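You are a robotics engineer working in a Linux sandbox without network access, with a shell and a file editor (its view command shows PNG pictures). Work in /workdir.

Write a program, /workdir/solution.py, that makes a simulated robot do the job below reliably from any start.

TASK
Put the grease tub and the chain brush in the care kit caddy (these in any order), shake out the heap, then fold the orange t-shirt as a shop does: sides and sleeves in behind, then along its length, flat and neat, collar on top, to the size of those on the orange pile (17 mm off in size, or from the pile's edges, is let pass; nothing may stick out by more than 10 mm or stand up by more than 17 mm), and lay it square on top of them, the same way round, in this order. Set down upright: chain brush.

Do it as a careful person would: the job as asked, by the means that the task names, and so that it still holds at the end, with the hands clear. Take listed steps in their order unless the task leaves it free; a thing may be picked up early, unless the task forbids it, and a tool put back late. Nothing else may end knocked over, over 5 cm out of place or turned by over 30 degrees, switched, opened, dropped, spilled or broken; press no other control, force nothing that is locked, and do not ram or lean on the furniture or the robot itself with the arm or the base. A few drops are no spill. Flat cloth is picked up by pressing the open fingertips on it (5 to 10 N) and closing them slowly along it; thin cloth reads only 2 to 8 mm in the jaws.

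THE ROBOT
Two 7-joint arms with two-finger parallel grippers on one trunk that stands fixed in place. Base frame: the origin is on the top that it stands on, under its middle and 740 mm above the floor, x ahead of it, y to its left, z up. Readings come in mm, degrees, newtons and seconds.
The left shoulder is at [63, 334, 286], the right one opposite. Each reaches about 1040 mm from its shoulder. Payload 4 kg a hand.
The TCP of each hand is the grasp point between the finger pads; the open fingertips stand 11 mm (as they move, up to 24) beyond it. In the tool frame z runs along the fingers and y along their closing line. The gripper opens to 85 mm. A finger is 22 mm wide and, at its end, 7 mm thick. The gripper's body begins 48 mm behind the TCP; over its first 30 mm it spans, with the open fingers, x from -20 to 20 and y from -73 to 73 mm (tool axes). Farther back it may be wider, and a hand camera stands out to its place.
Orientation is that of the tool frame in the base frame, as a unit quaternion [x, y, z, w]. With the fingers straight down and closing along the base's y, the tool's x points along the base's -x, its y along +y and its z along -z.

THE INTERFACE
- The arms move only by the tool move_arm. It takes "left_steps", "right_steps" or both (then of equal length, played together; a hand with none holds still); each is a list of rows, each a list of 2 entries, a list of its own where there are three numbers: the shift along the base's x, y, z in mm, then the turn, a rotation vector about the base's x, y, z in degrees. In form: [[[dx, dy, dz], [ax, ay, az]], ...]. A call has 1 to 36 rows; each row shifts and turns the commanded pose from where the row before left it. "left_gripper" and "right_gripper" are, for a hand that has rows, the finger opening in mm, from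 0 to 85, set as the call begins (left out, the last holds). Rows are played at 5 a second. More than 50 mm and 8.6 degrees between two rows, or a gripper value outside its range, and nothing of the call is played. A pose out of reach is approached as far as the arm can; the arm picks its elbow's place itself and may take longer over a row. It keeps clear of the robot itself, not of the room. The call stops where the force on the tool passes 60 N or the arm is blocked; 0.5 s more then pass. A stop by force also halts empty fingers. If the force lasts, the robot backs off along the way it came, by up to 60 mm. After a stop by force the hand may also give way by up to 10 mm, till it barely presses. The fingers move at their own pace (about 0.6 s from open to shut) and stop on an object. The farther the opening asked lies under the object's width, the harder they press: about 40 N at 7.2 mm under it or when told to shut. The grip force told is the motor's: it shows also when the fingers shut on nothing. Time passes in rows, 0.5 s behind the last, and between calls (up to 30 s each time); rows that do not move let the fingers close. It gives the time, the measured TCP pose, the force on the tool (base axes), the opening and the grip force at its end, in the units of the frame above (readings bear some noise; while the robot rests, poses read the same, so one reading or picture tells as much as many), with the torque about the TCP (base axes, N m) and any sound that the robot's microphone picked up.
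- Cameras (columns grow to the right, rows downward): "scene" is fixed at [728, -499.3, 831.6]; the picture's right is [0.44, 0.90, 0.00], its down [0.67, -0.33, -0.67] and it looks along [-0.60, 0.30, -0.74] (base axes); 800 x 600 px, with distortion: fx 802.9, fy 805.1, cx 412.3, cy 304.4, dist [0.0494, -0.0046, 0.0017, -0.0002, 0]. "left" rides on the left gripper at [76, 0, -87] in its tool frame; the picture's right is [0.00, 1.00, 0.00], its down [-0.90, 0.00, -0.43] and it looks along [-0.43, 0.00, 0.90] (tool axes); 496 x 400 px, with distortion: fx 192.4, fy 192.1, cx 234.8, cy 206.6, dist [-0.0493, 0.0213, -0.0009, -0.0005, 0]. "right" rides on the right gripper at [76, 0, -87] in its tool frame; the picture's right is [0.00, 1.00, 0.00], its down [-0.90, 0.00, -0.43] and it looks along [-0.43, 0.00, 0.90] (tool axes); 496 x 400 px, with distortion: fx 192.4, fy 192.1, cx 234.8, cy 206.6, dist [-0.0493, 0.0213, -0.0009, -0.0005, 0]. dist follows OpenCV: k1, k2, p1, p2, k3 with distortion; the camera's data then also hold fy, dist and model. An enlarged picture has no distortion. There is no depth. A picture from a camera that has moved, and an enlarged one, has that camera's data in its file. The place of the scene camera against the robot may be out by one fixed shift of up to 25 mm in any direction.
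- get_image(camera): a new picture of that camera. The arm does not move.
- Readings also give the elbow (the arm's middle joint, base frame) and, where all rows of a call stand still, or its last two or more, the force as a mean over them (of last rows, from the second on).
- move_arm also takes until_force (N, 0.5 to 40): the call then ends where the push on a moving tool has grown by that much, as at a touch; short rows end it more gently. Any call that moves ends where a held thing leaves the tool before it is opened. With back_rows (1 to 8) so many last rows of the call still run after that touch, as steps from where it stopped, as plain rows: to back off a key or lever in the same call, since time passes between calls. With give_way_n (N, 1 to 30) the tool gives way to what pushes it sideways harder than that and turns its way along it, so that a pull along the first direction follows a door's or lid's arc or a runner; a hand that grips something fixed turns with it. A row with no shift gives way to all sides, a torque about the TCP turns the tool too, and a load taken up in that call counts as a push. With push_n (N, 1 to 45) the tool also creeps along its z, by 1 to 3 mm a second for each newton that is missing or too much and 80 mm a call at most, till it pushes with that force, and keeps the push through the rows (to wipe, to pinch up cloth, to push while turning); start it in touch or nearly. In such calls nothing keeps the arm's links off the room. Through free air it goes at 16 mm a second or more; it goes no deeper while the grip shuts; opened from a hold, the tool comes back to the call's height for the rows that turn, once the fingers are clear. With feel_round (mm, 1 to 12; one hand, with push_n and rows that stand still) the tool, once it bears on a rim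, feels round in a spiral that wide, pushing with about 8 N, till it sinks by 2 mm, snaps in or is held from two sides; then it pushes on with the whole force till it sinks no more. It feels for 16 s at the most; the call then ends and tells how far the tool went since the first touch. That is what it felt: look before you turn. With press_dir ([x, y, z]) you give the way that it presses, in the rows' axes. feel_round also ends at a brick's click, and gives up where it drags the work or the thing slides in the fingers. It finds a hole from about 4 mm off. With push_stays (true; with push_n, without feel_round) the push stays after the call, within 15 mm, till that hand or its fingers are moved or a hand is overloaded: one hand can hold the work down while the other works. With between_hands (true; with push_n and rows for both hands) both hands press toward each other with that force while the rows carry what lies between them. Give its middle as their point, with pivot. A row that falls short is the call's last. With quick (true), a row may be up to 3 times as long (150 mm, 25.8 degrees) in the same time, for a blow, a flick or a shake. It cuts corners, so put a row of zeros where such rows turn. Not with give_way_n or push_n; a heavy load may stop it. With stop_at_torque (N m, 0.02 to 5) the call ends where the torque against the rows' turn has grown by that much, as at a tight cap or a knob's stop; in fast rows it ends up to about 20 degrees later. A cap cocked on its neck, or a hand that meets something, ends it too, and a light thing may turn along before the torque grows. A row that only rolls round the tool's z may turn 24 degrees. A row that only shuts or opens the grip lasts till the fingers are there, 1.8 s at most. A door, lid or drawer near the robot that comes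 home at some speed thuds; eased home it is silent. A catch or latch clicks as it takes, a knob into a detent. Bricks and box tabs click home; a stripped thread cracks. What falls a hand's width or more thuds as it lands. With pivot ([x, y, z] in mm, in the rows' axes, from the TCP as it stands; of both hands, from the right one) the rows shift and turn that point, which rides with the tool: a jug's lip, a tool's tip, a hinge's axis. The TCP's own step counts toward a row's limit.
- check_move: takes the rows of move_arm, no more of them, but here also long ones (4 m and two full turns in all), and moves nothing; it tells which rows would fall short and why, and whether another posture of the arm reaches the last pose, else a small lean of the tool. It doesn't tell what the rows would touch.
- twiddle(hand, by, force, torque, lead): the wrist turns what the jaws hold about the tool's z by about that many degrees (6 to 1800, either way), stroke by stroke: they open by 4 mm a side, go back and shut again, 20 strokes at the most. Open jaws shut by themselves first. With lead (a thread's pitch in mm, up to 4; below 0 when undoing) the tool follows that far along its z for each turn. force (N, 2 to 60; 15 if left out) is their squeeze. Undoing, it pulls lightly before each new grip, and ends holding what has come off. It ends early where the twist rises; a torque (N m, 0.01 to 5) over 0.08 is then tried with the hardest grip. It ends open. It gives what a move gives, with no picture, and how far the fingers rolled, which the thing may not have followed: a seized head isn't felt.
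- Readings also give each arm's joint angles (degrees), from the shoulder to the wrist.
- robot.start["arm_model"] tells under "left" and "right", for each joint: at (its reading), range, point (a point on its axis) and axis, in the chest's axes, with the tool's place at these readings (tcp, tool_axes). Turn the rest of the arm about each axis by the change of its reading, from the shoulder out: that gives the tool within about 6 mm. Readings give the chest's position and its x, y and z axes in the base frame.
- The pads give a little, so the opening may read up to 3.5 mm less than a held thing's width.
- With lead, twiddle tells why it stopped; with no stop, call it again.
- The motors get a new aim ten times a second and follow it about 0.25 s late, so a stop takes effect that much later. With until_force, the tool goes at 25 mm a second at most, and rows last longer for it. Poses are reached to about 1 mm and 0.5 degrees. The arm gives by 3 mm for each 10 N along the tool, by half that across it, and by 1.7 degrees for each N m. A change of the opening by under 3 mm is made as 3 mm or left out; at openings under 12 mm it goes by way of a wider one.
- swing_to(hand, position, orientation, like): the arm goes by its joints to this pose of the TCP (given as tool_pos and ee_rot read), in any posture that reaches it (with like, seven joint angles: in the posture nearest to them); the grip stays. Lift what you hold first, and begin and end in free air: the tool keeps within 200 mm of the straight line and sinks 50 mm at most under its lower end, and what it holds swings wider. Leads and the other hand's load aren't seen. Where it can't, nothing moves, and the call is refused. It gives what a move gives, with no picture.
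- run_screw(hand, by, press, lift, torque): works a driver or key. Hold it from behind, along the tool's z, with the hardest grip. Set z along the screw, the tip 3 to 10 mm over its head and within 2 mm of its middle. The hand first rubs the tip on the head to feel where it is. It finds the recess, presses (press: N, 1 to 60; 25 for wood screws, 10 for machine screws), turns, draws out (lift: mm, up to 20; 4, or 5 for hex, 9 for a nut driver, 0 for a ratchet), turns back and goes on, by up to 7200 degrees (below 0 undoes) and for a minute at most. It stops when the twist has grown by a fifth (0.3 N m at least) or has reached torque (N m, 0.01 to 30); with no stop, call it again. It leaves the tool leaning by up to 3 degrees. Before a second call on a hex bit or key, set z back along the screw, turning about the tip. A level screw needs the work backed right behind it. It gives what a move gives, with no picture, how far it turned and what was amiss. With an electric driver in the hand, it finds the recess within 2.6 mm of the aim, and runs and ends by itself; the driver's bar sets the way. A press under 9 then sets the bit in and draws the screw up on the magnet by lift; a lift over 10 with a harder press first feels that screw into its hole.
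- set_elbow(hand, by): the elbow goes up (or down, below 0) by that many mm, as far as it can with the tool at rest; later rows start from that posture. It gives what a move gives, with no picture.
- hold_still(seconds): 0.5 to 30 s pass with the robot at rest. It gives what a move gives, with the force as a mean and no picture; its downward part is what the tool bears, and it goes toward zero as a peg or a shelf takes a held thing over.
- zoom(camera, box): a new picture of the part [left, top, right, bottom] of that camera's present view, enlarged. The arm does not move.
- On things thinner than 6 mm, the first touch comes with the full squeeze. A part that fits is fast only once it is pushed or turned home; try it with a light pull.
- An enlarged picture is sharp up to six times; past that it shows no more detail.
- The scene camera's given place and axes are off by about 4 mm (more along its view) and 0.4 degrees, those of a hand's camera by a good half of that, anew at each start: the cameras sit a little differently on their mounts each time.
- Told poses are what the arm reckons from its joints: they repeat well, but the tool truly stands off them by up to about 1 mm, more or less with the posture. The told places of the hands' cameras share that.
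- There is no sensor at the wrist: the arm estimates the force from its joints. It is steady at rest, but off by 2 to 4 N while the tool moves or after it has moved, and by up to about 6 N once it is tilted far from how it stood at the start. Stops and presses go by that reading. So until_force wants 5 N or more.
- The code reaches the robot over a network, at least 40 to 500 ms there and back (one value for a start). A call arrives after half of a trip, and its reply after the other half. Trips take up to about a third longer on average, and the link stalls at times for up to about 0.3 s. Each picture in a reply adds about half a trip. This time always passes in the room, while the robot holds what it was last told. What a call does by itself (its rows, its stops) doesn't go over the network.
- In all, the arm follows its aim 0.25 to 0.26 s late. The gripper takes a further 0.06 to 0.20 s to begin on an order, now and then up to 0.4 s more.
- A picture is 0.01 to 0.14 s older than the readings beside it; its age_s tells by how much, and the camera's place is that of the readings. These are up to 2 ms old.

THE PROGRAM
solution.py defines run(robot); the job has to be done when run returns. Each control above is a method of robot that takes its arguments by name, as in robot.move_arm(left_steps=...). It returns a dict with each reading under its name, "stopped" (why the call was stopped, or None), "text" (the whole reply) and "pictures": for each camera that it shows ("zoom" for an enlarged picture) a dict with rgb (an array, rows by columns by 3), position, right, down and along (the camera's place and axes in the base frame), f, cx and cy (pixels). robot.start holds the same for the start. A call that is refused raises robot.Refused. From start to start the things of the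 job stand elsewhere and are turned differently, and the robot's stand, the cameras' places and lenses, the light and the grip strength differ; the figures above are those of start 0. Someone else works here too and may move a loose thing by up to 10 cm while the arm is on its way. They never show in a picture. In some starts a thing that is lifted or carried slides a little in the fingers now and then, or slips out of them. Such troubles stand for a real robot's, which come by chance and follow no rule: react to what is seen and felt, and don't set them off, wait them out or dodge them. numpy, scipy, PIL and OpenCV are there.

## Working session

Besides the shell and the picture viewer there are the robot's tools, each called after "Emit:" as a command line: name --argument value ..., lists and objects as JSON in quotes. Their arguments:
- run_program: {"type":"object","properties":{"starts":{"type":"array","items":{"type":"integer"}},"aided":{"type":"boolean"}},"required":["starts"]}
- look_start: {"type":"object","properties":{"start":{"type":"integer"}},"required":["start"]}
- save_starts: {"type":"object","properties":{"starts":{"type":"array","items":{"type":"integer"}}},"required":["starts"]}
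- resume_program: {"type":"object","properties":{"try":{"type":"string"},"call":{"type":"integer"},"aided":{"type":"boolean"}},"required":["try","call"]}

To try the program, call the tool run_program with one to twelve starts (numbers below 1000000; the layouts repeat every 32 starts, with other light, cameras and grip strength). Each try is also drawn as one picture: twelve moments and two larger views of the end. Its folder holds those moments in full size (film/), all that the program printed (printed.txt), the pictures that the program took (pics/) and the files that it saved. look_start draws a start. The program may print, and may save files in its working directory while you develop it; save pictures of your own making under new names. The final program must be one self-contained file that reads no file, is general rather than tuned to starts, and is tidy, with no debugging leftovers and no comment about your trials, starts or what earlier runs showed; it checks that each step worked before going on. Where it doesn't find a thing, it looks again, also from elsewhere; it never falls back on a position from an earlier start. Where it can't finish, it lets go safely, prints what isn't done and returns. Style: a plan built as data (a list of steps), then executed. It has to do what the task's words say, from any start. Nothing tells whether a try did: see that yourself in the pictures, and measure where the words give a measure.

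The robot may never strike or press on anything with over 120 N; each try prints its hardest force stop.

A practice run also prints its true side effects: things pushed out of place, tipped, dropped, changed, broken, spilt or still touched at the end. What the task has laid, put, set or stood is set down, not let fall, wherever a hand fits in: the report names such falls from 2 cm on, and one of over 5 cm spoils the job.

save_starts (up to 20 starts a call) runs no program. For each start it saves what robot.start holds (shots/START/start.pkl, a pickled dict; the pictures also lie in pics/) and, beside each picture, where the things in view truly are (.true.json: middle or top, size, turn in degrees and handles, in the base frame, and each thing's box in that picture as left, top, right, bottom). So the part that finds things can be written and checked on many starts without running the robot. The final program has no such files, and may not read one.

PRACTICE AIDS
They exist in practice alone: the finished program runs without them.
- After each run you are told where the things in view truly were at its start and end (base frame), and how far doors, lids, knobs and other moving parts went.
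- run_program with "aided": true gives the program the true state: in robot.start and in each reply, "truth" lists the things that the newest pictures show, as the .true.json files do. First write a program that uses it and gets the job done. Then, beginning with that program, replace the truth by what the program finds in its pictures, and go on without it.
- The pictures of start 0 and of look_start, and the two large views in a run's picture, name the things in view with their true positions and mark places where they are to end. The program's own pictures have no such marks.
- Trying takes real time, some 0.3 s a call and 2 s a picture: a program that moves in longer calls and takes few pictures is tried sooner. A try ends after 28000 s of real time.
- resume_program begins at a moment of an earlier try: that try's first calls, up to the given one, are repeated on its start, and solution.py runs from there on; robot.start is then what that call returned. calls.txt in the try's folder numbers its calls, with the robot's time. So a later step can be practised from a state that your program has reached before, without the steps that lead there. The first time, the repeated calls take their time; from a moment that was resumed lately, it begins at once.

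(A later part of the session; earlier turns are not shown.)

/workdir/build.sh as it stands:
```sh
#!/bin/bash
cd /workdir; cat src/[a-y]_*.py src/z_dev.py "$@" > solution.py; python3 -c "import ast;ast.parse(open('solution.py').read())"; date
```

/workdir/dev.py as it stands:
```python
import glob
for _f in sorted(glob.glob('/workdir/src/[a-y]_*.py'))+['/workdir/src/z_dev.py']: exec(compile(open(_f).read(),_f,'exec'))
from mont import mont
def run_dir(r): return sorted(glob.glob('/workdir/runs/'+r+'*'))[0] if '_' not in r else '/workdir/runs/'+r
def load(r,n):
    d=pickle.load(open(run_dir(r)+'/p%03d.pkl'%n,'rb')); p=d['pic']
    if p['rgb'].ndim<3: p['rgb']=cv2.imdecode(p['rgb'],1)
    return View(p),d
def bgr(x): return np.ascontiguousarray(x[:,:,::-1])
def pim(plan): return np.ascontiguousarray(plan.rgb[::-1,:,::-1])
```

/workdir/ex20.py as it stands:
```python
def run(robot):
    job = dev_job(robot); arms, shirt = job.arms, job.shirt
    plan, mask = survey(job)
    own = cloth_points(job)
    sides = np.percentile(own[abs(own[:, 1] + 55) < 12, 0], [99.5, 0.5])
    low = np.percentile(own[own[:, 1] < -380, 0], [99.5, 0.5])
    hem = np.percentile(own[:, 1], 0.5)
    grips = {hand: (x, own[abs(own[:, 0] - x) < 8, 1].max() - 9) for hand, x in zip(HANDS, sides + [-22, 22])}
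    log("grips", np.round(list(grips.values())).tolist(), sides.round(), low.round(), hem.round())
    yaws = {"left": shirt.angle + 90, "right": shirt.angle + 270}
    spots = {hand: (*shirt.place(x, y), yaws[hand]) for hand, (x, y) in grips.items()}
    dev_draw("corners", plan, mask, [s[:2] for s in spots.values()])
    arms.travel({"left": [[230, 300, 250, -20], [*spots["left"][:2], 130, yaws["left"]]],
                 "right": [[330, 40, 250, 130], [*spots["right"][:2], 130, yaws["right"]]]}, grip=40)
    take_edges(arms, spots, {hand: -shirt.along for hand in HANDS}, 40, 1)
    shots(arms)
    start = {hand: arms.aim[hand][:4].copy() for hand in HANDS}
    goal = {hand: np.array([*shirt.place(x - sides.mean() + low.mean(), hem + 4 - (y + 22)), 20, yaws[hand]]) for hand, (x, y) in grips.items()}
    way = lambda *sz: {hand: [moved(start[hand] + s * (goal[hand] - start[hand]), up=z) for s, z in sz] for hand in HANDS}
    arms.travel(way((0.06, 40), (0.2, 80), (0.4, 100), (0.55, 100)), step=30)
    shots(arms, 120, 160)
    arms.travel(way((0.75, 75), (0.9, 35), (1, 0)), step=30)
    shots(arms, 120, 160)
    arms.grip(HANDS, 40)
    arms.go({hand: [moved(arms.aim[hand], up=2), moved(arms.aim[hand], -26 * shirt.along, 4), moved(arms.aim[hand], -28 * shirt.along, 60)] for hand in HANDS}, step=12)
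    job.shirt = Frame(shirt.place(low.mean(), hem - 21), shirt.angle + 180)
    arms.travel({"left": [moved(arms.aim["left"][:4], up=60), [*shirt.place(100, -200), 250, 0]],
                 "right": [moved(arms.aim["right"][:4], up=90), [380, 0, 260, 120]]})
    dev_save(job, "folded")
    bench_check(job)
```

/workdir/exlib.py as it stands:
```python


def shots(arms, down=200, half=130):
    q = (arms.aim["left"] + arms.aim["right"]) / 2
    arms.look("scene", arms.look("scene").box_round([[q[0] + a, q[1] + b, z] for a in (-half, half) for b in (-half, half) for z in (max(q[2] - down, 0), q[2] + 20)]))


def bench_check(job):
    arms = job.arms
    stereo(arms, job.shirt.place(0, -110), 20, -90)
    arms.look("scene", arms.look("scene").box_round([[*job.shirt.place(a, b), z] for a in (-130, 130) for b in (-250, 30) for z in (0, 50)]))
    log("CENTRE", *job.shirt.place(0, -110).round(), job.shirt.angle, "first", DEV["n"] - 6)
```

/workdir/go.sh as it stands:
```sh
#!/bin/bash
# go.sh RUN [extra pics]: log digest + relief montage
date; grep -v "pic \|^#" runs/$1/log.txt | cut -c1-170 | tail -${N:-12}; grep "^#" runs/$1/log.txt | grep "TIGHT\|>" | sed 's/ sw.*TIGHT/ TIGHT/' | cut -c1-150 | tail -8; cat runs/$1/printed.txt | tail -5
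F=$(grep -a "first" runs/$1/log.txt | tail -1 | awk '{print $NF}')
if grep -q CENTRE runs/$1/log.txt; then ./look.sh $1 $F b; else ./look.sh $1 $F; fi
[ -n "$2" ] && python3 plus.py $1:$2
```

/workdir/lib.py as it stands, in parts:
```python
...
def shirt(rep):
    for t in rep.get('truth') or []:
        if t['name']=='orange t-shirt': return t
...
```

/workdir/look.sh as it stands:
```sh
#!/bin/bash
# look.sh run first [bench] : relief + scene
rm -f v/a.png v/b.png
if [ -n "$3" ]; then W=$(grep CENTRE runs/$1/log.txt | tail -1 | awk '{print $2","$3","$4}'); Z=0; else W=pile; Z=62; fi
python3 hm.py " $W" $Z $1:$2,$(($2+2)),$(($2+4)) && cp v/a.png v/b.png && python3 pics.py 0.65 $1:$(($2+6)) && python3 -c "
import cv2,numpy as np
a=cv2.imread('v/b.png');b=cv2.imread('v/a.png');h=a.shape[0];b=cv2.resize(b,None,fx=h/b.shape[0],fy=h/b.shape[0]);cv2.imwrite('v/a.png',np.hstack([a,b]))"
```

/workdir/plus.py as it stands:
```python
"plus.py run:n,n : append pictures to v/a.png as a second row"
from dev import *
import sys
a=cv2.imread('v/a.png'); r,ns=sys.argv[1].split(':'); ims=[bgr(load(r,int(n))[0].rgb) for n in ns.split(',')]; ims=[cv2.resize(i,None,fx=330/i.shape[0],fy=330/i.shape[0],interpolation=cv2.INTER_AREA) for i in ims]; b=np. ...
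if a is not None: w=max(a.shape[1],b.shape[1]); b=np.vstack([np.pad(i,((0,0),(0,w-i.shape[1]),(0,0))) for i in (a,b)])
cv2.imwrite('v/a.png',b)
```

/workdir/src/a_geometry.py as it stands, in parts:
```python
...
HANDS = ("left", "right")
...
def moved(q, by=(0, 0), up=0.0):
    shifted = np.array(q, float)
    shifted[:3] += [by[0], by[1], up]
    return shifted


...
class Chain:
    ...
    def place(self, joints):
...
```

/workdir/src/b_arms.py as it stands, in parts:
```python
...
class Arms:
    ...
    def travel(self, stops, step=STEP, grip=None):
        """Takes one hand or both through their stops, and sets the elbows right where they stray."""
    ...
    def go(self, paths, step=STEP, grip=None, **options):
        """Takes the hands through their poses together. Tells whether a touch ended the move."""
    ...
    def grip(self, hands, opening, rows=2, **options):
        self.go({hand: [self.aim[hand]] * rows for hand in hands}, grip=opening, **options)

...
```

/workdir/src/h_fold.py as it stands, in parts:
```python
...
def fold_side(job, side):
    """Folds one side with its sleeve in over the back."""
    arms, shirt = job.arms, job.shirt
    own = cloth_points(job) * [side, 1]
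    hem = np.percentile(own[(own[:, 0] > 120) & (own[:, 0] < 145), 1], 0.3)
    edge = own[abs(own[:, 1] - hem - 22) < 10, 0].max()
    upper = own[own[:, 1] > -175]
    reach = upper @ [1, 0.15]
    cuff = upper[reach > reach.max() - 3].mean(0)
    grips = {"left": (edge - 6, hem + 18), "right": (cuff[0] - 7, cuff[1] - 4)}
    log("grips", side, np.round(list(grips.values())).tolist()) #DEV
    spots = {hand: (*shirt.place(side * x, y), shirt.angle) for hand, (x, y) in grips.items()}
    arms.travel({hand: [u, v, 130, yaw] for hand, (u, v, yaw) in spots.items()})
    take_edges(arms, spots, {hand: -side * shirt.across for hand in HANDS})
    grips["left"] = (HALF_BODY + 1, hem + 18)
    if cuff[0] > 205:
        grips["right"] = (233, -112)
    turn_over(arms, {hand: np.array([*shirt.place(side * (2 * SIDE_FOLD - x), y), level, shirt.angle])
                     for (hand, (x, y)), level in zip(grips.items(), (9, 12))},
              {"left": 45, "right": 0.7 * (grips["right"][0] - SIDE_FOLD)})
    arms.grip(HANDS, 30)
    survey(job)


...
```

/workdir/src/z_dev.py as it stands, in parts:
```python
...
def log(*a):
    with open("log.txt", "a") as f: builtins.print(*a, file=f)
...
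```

View /workdir/v/a.png

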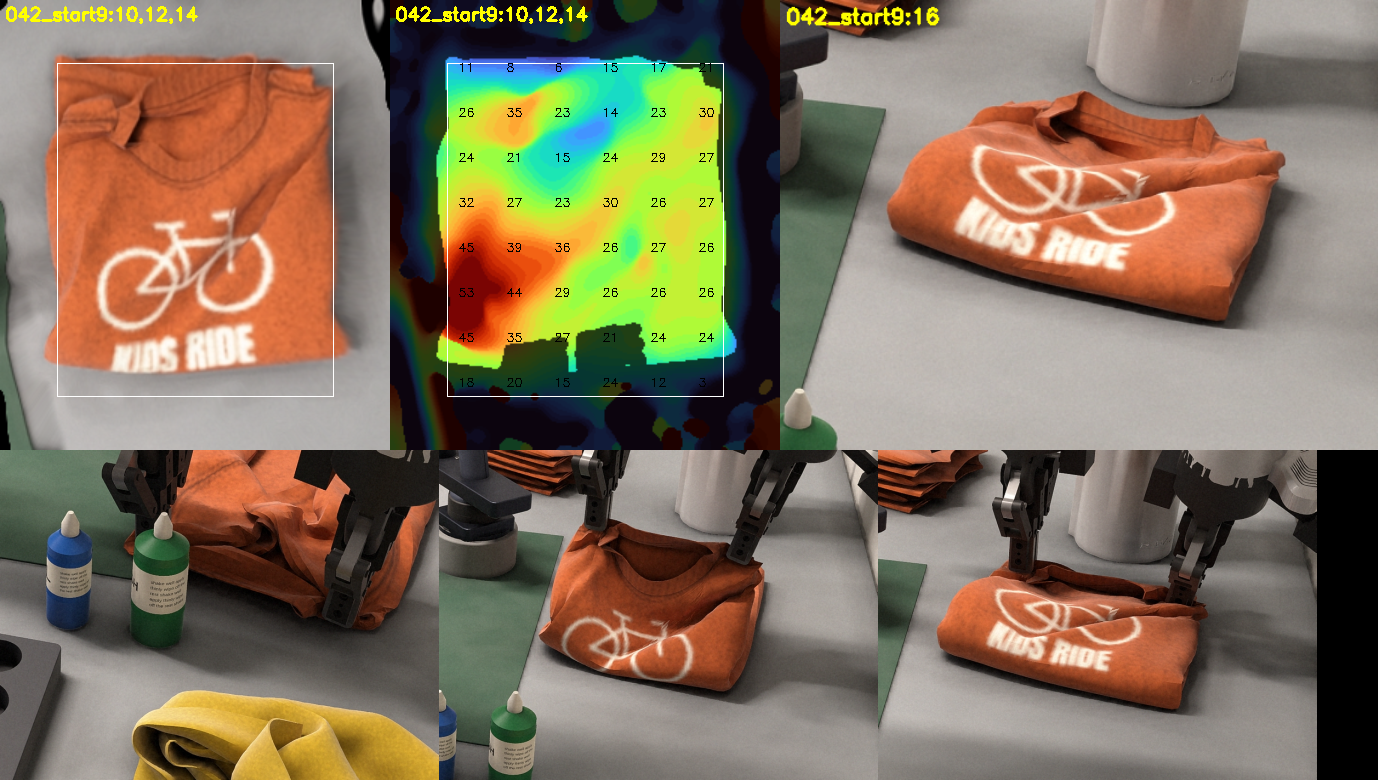

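```bash
cd /workdir && cat stages.py; cat hm.py; python3 stages.py 030 0.8 bcd 9,2,4,17
```

```text
"stages.py RUN scale which starts... : the shirt before the named steps (in its own frame), and the end on the pile"
from dev import *
import sys,re
run_,sc,which=sys.argv[1],float(sys.argv[2]),sys.argv[3]
dirs=[d for d in sorted(glob.glob('runs/%s_start*'%run_),key=lambda d:int(d.split('start')[1])) if len(sys.argv)<5 or d.split('start')[1] in sys.argv[4:]]
def flat(v,F,x0,x1,y0,y1,z):
    X,Y=np.meshgrid(np.arange(x1,x0,-sc),np.arange(y1,y0,-sc)); P=F.place(X,Y)
    px=v.project(np.dstack([P,np.full_like(X,z)])).astype(np.float32); im=cv2.GaussianBlur(v.rgb,(0,0),0.4*sc); im=bgr(cv2.remap(im,px[...,0],px[...,1],cv2.INTER_LINEAR))
    m=orange(im[:,:,::-1]); g=200/max(np.median(im[...,2][m]) if m.any() else 200,60)
    return np.clip(im*g,0,255).astype(np.uint8),(lambda x,y:(int((x1-x)/sc),int((y1-y)/sc)))
def pile_frame(r,n):
    for m in range(n,0,-1):
        ts=[t for t in load(r,m)[1]['truth'] or [] if t['name'].startswith('folded') and t['centre'][2]>45]
        if ts: return Frame((BENCH.T@ts[0]['centre'])[:2],135+ts[0]['yaw'])
rows=[]
for d in dirs:
    r=d[5:]; L=open(d+'/log.txt').read(); S=[eval(l) for l in open(d+'/states.txt')]
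    pics={m[0]:int(m[1]) for m in re.findall(r'== (.*) call \d+ pic (\d+)',L)}; st={s['name']:s for s in S}
    ims=[]
    for key,name,box,z in (('a','fold the first side in',(-270,270,-470,30),6),('b','fold the second side in',(-130,270,-470,30),8),('c','fold the shirt along its length',(-130,130,-470,30),10),('d','find the pile',(-130,130,-260,30),16)):
        if key in which and name in pics and pics[name]:
            im,px=flat(load(r,pics[name])[0],Frame(*st[name]['shirt']),*box,z)
            cv2.rectangle(im,px(92,-2),px(-92,-224),(255,255,0),1); ims.append(im)
    if 'e' in which:
        last=len(glob.glob(d+'/p0*.pkl')); F=pile_frame(r,last)
        if F and last>5 and load(r,last)[1]['aim']['left'][0]<-80:
            im,px=flat(load(r,last-4)[0],F,-150,150,-160,150,78); cv2.rectangle(im,px(92,108),px(-92,-114),(255,255,0),1); ims.append(im)
    if ims:
        h=max(i.shape[0] for i in ims); row=np.hstack([np.pad(i,((0,h-i.shape[0]),(0,2),(0,0))) for i in ims]); cv2.putText(row,r.split('start')[1],(3,16),0,0.6,(0,255,255),2); rows.append(row)
w=max(r.shape[1] for r in rows); h=max(r.shape[0] for r in rows); rows=[np.pad(r,((0,h+2-r.shape[0]),(0,w-r.shape[1]),(0,0))) for r in rows]
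n=max(1,min(len(rows),1750//w)); rows+=[rows[0]*0]*(-len(rows)%n)
cv2.imwrite('v/a.png',np.vstack([np.hstack(rows[i:i+n]) for i in range(0,len(rows),n)]))
"hm.py 'u,v,angle' z0 run:n,n,n ... : relief about a centre"
from dev import *
import sys
ims=[];lab=[]
for a in sys.argv[3:]:
    r,ns=a.split(':'); vs=[load(r,int(n))[0] for n in ns.split(',')]; z0=float(sys.argv[2])
    if sys.argv[1].strip()=='pile':
        t=[t for t in load(r,int(ns.split(',')[0]))[1]['truth'] if t['name'].startswith('folded') and t['centre'][2]>45][0]; F=Frame((BENCH.T@t['centre'])[:2],135+t['yaw'])
    else: u,v_,ang=eval(sys.argv[1].strip()); F=Frame((u,v_),ang)
    X,Y=np.meshgrid(np.arange(-130,130,1.),np.arange(150,-150,-1.)); P=F.place(-X,Y)
    t0=time.time(); H=relief(vs,P,np.arange(z0-4,z0+62,1.5))
    px=vs[0].project(np.dstack([P,ndimage.gaussian_filter(H,3)])).astype(np.float32); rgb=cv2.remap(vs[0].rgb,px[...,0],px[...,1],cv2.INTER_CUBIC)
    m=ndimage.binary_fill_holes(closed(orange(rgb),4)); inner=~grown(~m,8)
    print(a,'%.1fs'%(time.time()-t0),'pct 5,25,50,75,95,99.5',np.percentile(H[inner]-z0,[5,25,50,75,95,99.5]).round(0))
    c=cv2.applyColorMap(np.clip((H-z0)*255/50,0,255).astype(np.uint8),cv2.COLORMAP_TURBO); c[~m]//=4
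    for im in (bgr(rgb),c):
        im=cv2.resize(im,None,fx=1.5,fy=1.5); cv2.rectangle(im,(int((130-92)*1.5),int((150-108)*1.5)),(int((130+92)*1.5),int((150+114)*1.5)),(255,255,255),1); ims.append(im); lab.append(a)
    for y in range(45,280,30):
        for x in range(50,220,32): cv2.putText(ims[-1],'%d'%(H[y,x]-z0),(int(x*1.5)-7,int(y*1.5)+4),0,0.4,(0,0,0),1)
cv2.imwrite('v/a.png',mont(ims,min(4,len(ims)),1,lab))Traceback (most recent call last):
  File "/workdir/stages.py", line 30, in <module>
    w=max(r.shape[1] for r in rows); h=max(r.shape[0] for r in rows); rows=[np.pad(r,((0,h+2-r.shape[0]),(0,w-r.shape[1]),(0,0))) for r in rows]
ValueError: max() iterable argument is empty
```

View /workdir/v/a.png

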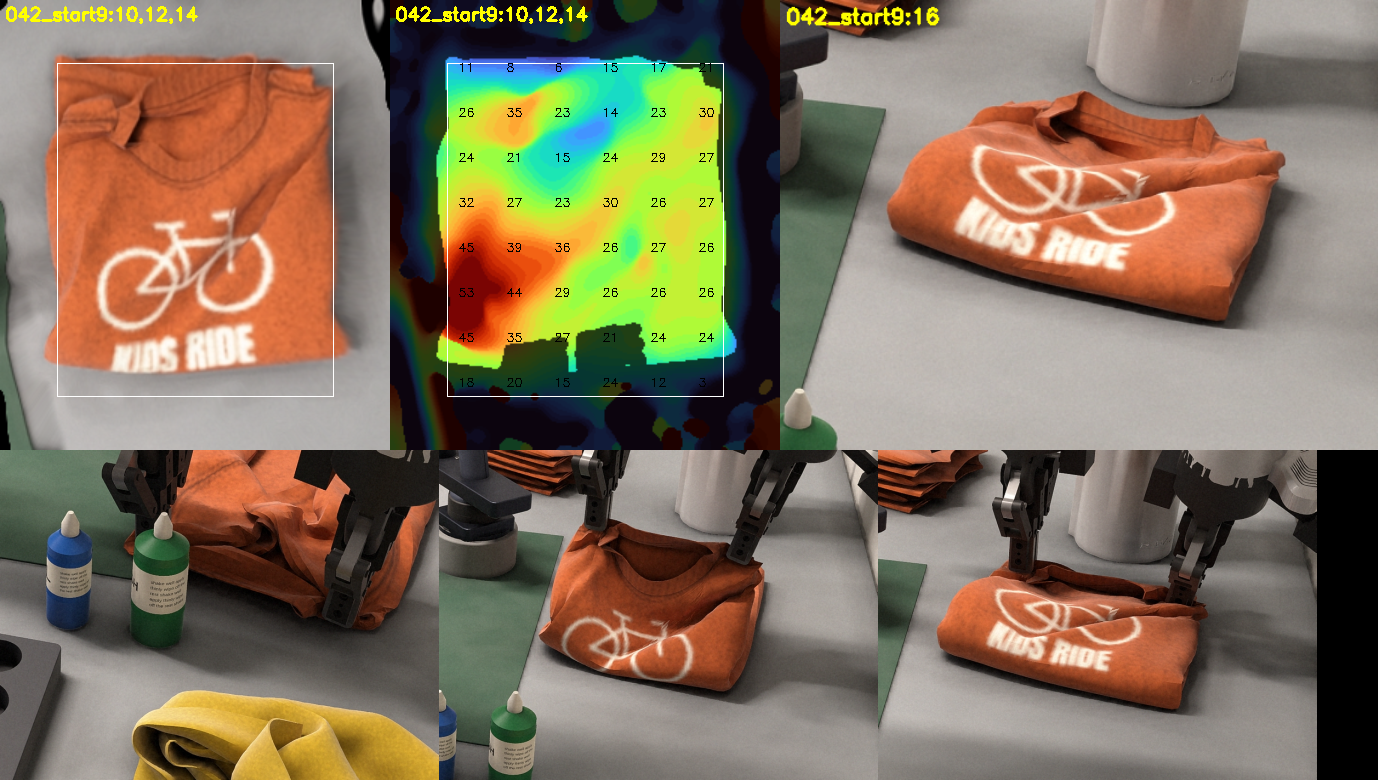

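```bash
cd /workdir && python3 stages.py 030 1.15 abcd 9 2 4 17
```

```text
(no output)
```

View /workdir/v/a.png

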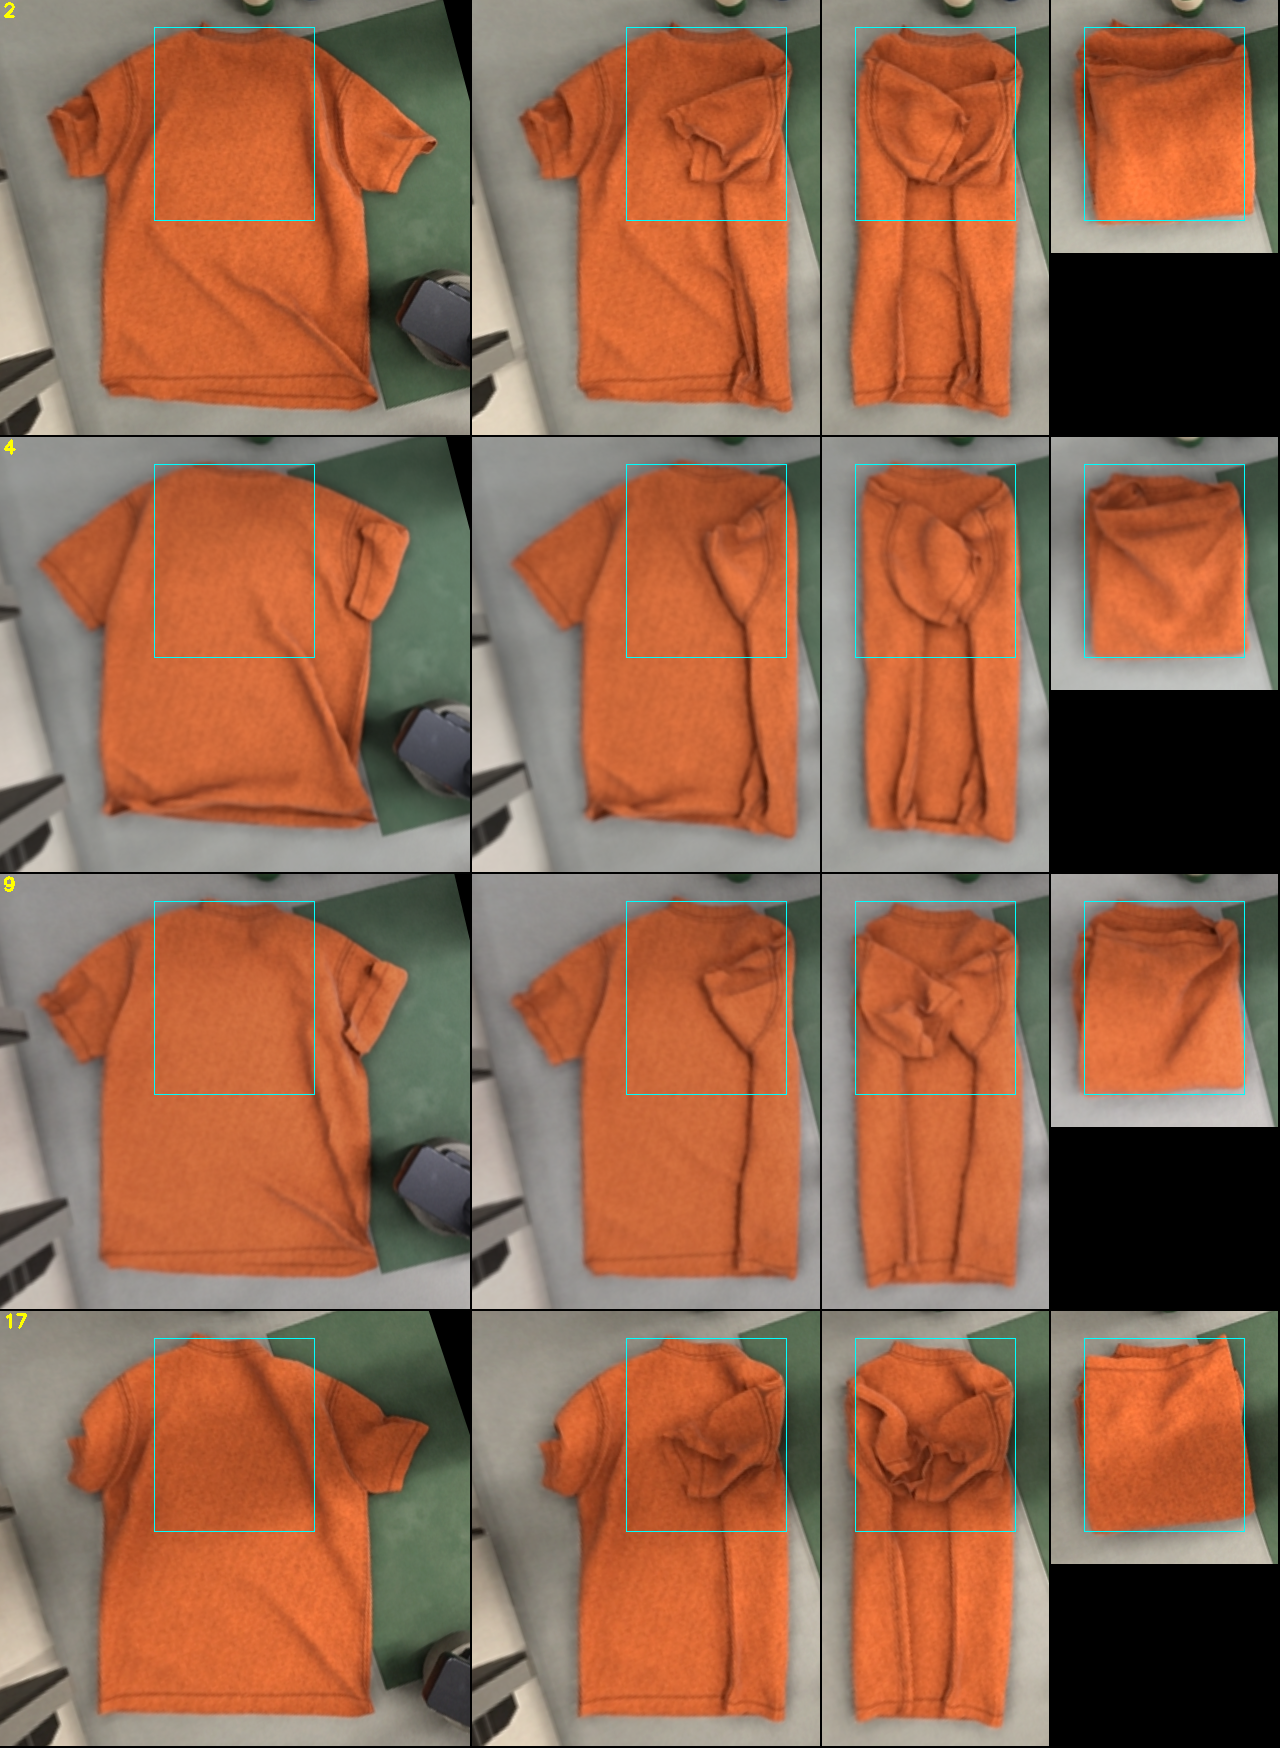

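```bash
cd /workdir && python3 - <<'EOF'
s=open('ex20.py').read()
s=s.replace("max() - 9) for hand, x in zip(HANDS, sides + [-22, 22])","max() - 19) for hand, x in zip(HANDS, sides + [-19, 19])")
s=s.replace("grip=40)","grip=50)").replace("HANDS}, 40, 1)","HANDS}, 50, 1)").replace("arms.grip(HANDS, 40)","arms.grip(HANDS, 30)")
s=s.replace("hem + 4 - (y + 22)","hem - 12 - (y + 22)")
s=s.replace("way((0.06, 40), (0.2, 80), (0.4, 100), (0.55, 100))","way((0.06, 30), (0.2, 60), (0.4, 70), (0.55, 70))").replace("(0.75, 75), (0.9, 35)","(0.75, 60), (0.9, 30)")
s=s.replace("moved(arms.aim[hand], up=2), moved(arms.aim[hand], -26 * shirt.along, 4), moved(arms.aim[hand], -28 * shirt.along, 60)","moved(arms.aim[hand], up=2), moved(arms.aim[hand], -40 * shirt.along, 0), moved(arms.aim[hand], -42 * shirt.along, 60)")
s+='''    for y in (-195, -160, -125):
        yaws = {"left": shirt.angle + 45, "right": shirt.angle + 225}
        spots = {hand: (*job.shirt.place(x, y), yaws[hand]) for hand, x in zip(HANDS, (-72, 72))}
        arms.travel({hand: [u, v, 70, yaw] for hand, (u, v, yaw) in spots.items()}, grip=25)
        arms.go({hand: [moved(arms.aim[hand], up=-64)] * 2 + [arms.aim[hand]] for hand in HANDS}, step=22)
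    arms.travel({"left": [moved(arms.aim["left"][:4], up=60), [*shirt.place(100, -200), 250, 0]],
                 "right": [moved(arms.aim["right"][:4], up=90), [380, 0, 260, 120]]})
    bench_check(job)
'''
open('ex21.py','w').write(s)
EOF
./build.sh states_.py exlib.py ex21.py
cat > two.sh <<'EOF'
#!/bin/bash
# two.sh RUN : all bench checks of a run side by side
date; grep -v "pic \|^#" runs/$1/log.txt | cut -c1-170 | tail -${N:-8}; grep "^#" runs/$1/log.txt | grep "TIGHT\|>" | sed 's/ sw.*TIGHT/ TIGHT/' | cut -c1-150 | tail -4; tail -5 runs/$1/printed.txt
W=$(grep CENTRE runs/$1/log.txt | tail -1 | awk '{print $2","$3","$4}'); A=""
for F in $(grep "first" runs/$1/log.txt | awk '{print $NF}'); do A="$A $1:$F,$((F+2)),$((F+4))"; done
if [ -n "$W" ]; then python3 hm.py " $W" 0 $A; else python3 hm.py pile 62 $A; fi
[ -n "$2" ] && python3 plus.py $1:$2
EOF
chmod +x two.sh
```

```text
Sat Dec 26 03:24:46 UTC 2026
```

Emit:
resume_program --try "030_start9" --call 86 --aided true

```text
start 9: the program crashed; ended at 208 s after 16 calls; force stops 0; side effects: club tee is still touched; picture: runs/043_start9/film.png
truly, at the start (base frame, mm): grease tub middle [285.0, -294.0, 19.0], turned -27.0 degrees; care kit caddy top [304.0, -471.0, 4.0], turned -45.0 degrees; chain brush middle [216.0, -347.0, 18.0], turned -57.0 degrees; orange t-shirt middle [384.0, -10.0, 22.0], its own corners (two of the hem, then the upper outer ends) [[329.0, -1.0, 3.0], [391.0, -8.0, 2.0], [376.0, -80.0, 1.0], [412.0, 110.0, 2.0]], the middle of its top edge [442.0, -7.0, 2.0], 22% lying open; care kit caddy middle [334.0, -441.0, 11.0], turned -45.0 degrees; wash bottle middle [364.0, -206.0, 49.0], turned -45.0 degrees; yellow polishing cloth middle [517.0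, -226.0, 16.0], its own corners [[541.0, -240.0, 1.0], [475.0, -301.0, 1.0], [583.0, -285.0, 48.0], [618.0, -148.0, 1.0]], 27% lying open; oil bottle middle [320.0, -250.0, 44.0], turned -45.0 degrees
truly, at the end (base frame, mm): grease tub middle [354.0, -462.0, 23.0], turned -27.0 degrees; care kit caddy top [304.0, -471.0, 4.0], turned -45.0 degrees; chain brush middle [270.0, -468.0, 22.0], turned -56.0 degrees; orange t-shirt middle [173.0, 156.0, 14.0], its own corners (two of the hem, then the upper outer ends) [[111.0, 213.0, 16.0], [157.0, 241.0, 9.0], [133.0, 193.0, 6.0], [161.0, 206.0, 22.0]], the middle of its top edge [155.0, 201.0, 37.0], 26% lying open; folded orange t-shirt middle [-210.0, 226.0, 31.0], turned -60.0 degrees; folded orange t-shirt middle [-222.0, 226.0, 52.0], turned -61.0 degrees; folded orange t-shirt middle [-220.0, 229.0, 10.0], turned -63.0 degrees
Traceback (most recent call last):
  File "solution.py", line 1461, in run
    arms.go({hand: [moved(arms.aim[hand], up=2), moved(arms.aim[hand], -40 * shirt.along, 0), moved(arms.aim[hand], -42 * shirt.along, 60)] for hand in HANDS}, step=12)
    ~~~~~~~^^^^^^^^^^^^^^^^^^^^^^^^^^^^^^^^^^^^^^^^^^^^^^^^^^^^^^^^^^^^^^^^^^^^^^^^^^^^^^^^^^^^^^^^^^^^^^^^^^^^^^^^^^^^^^^^^^^^^^^^^^^^^^^^^^^^^^^^^^^^^^^^^^^^^^^^^^^^^
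  File "solution.py", line 429, in go
    raise Trouble(reply["stopped"] or "a pose was out of reach")
<run_path>.Trouble: stopped in row 1 (left hand): the arm was blocked (upper arm on something outside); the commanded pose is now the measured one
```

```bash
cd /workdir && ./two.sh 043_start9 6,8,16; grep -o "gap [0-9.]*" runs/043_start9/log.txt | head -14 | tr '\n' ' '
```

```text
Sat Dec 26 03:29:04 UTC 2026
resumed 030_start9 fold the shirt along its length 86 183.6
grips [[74.0, -39.0], [-74.0, -42.0]] [ 93. -93.] [ 83. -91.] -440.0
   > the left upper arm leant on something, up to 36 N
   > hardest press of base, trunk or arm so far: 31 N
#102 l 10 r 18 t208.4 [-37, 324, 22, 76, -17, -4] e72.7 F [-3, 0, -1] gap 29.7  TIGHT {'joints': (-1, 5), 'wall': (4, 10)}
    arms.go({hand: [moved(arms.aim[hand], up=2), moved(arms.aim[hand], -40 * shirt.along, 0), moved(arms.aim[hand], -42 * shirt.along, 60)] for hand in HANDS}, step=12)
    ~~~~~~~^^^^^^^^^^^^^^^^^^^^^^^^^^^^^^^^^^^^^^^^^^^^^^^^^^^^^^^^^^^^^^^^^^^^^^^^^^^^^^^^^^^^^^^^^^^^^^^^^^^^^^^^^^^^^^^^^^^^^^^^^^^^^^^^^^^^^^^^^^^^^^^^^^^^^^^^^^^^^
  File "solution.py", line 429, in go
    raise Trouble(reply["stopped"] or "a pose was out of reach")
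<run_path>.Trouble: stopped in row 1 (left hand): the arm was blocked (upper arm on something outside); the commanded pose is now the measured one
gap 30.4 gap 29.7 gap 50.5 gap 50.8 gap 50.8 gap 51.5 gap 5.0 gap 4.3 gap 5.0 gap 4.0 gap 5.0 gap 4.0 gap 29.7 gap 30.0 Traceback (most recent call last):
  File "/workdir/hm.py", line 20, in <module>
    cv2.imwrite('v/a.png',mont(ims,min(4,len(ims)),1,lab))
                          ~~~~^^^^^^^^^^^^^^^^^^^^^^^^^^^
  File "/workdir/mont.py", line 9, in mont
    H=max(i.shape[0] for i in out); W=max(i.shape[1] for i in out)
ValueError: max() iterable argument is empty
Traceback (most recent call last):
  File "/workdir/plus.py", line 4, in <module>
    a=cv2.imread('v/a.png'); r,ns=sys.argv[1].split(':'); ims=[bgr(load(r,int(n))[0].rgb) for n in ns.split(',')]; ims=[cv2.resize(i,None,fx=330/i.shape[0],fy=330/i.shape[0],interpolation=cv2.INTER_AREA) for i in ims]; b=np.hstack(ims)
                                                                   ~~~~^^^^^^^^^^
  File "/workdir/dev.py", line 6, in load
    d=pickle.load(open(run_dir(r)+'/p%03d.pkl'%n,'rb')); p=d['pic']
                  ~~~~^^^^^^^^^^^^^^^^^^^^^^^^^^^^^^^^
FileNotFoundError: [Errno 2] No such file or directory: '/workdir/runs/043_start9/p016.pkl'
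```

View /workdir/v/a.png

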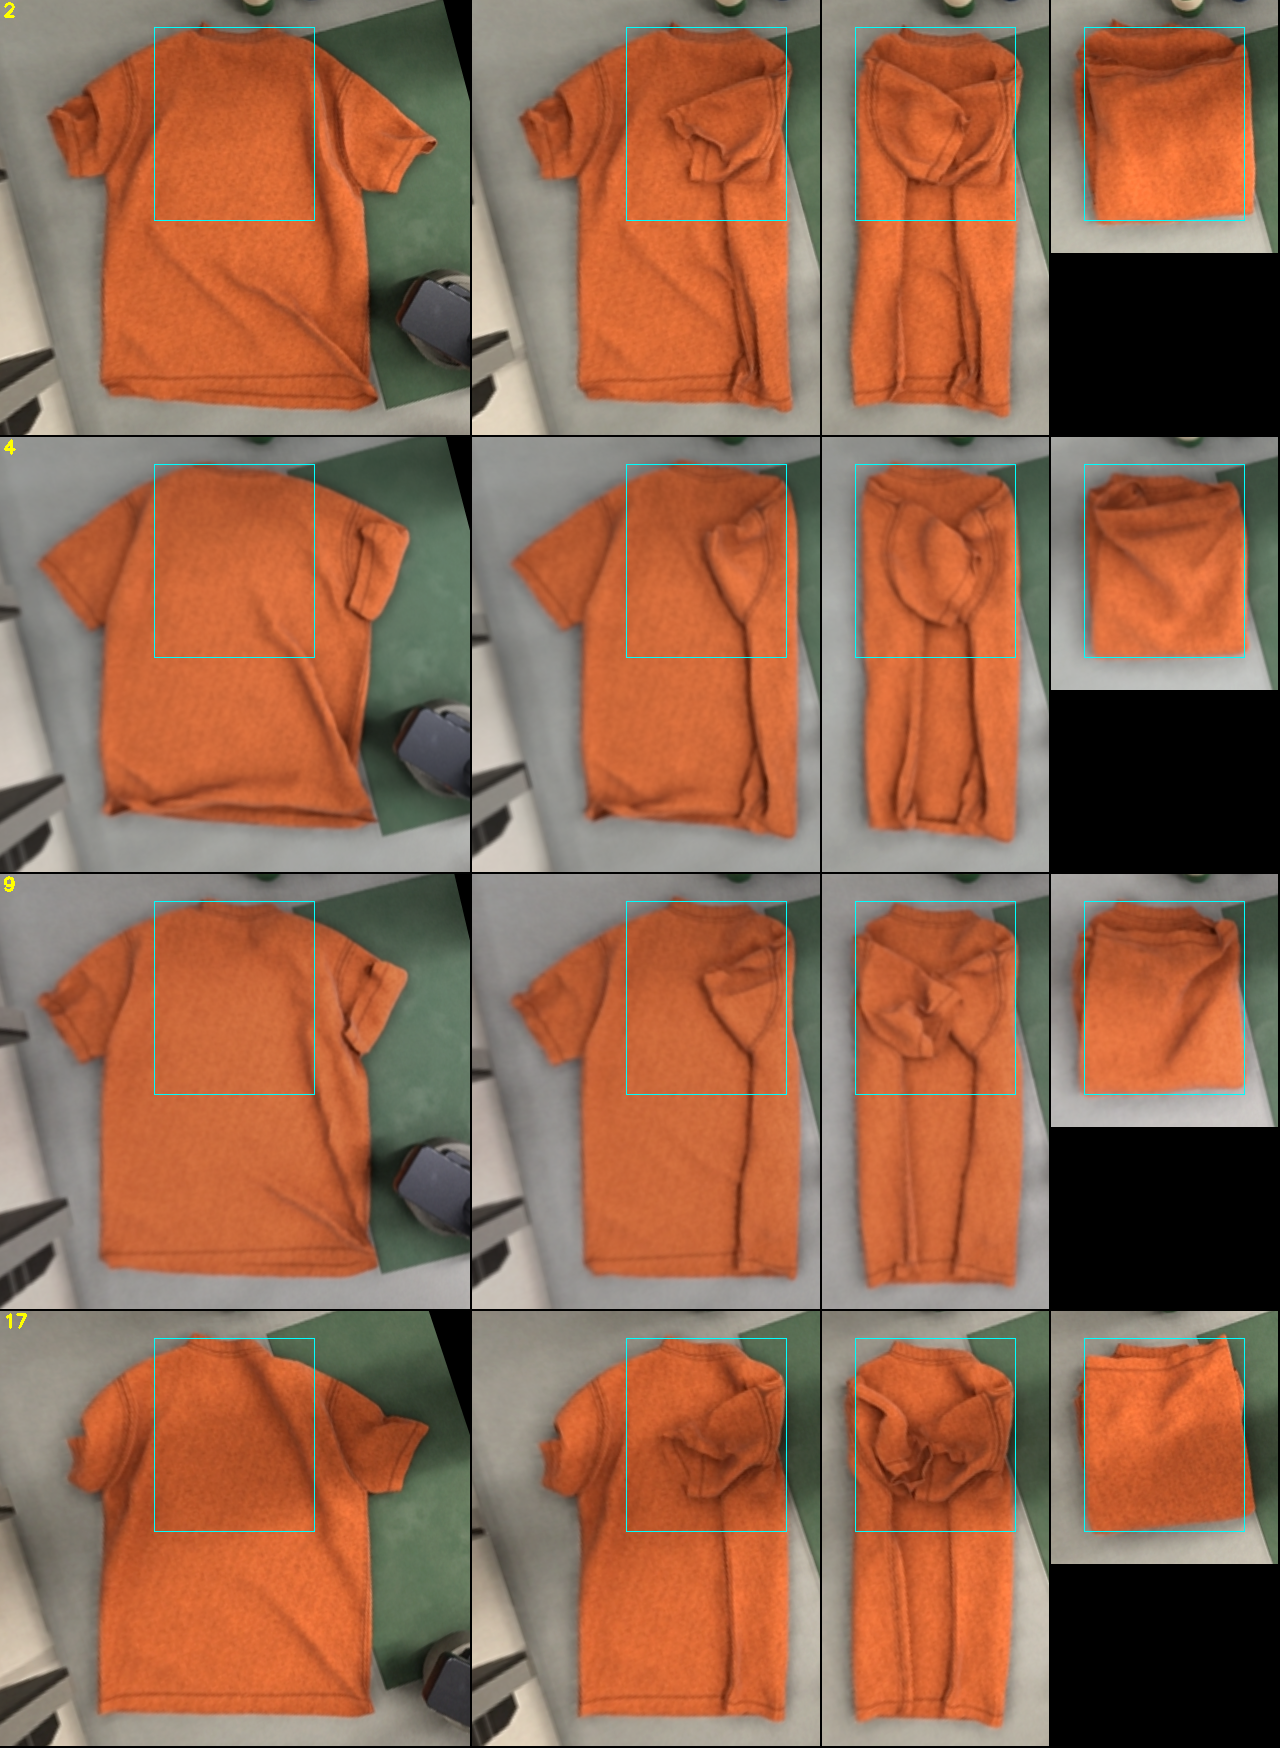

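```bash
cd /workdir && sed -i 's/^date;/rm -f v\/a.png; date;/' two.sh go.sh; rm v/a.png; python3 plus.py 043_start9:4,6,8; grep "^#\(99\|10.\) l" runs/043_start9/log.txt | cut -c1-170
```

```text
#101 l  2 r 11 t205.6 [-38, 325, 21, 77, -17, -5] e1.5 F [-1, -1, 1] gap 29.7  sw-13 q 48 32 27 141 -24 30 -30 
#102 l 10 r 18 t208.4 [-37, 324, 22, 76, -17, -4] e72.7 F [-3, 0, -1] gap 29.7  sw9 q 16 31 -15 140 16 28 -78 TIGHT {'joints': (-1, 5), 'wall': (4, 10)}[ WARN:0@0.313] global loadsave.cpp:275 findDecoder imread_('v/a.png'): can't open/read file: check file path/integrity
```

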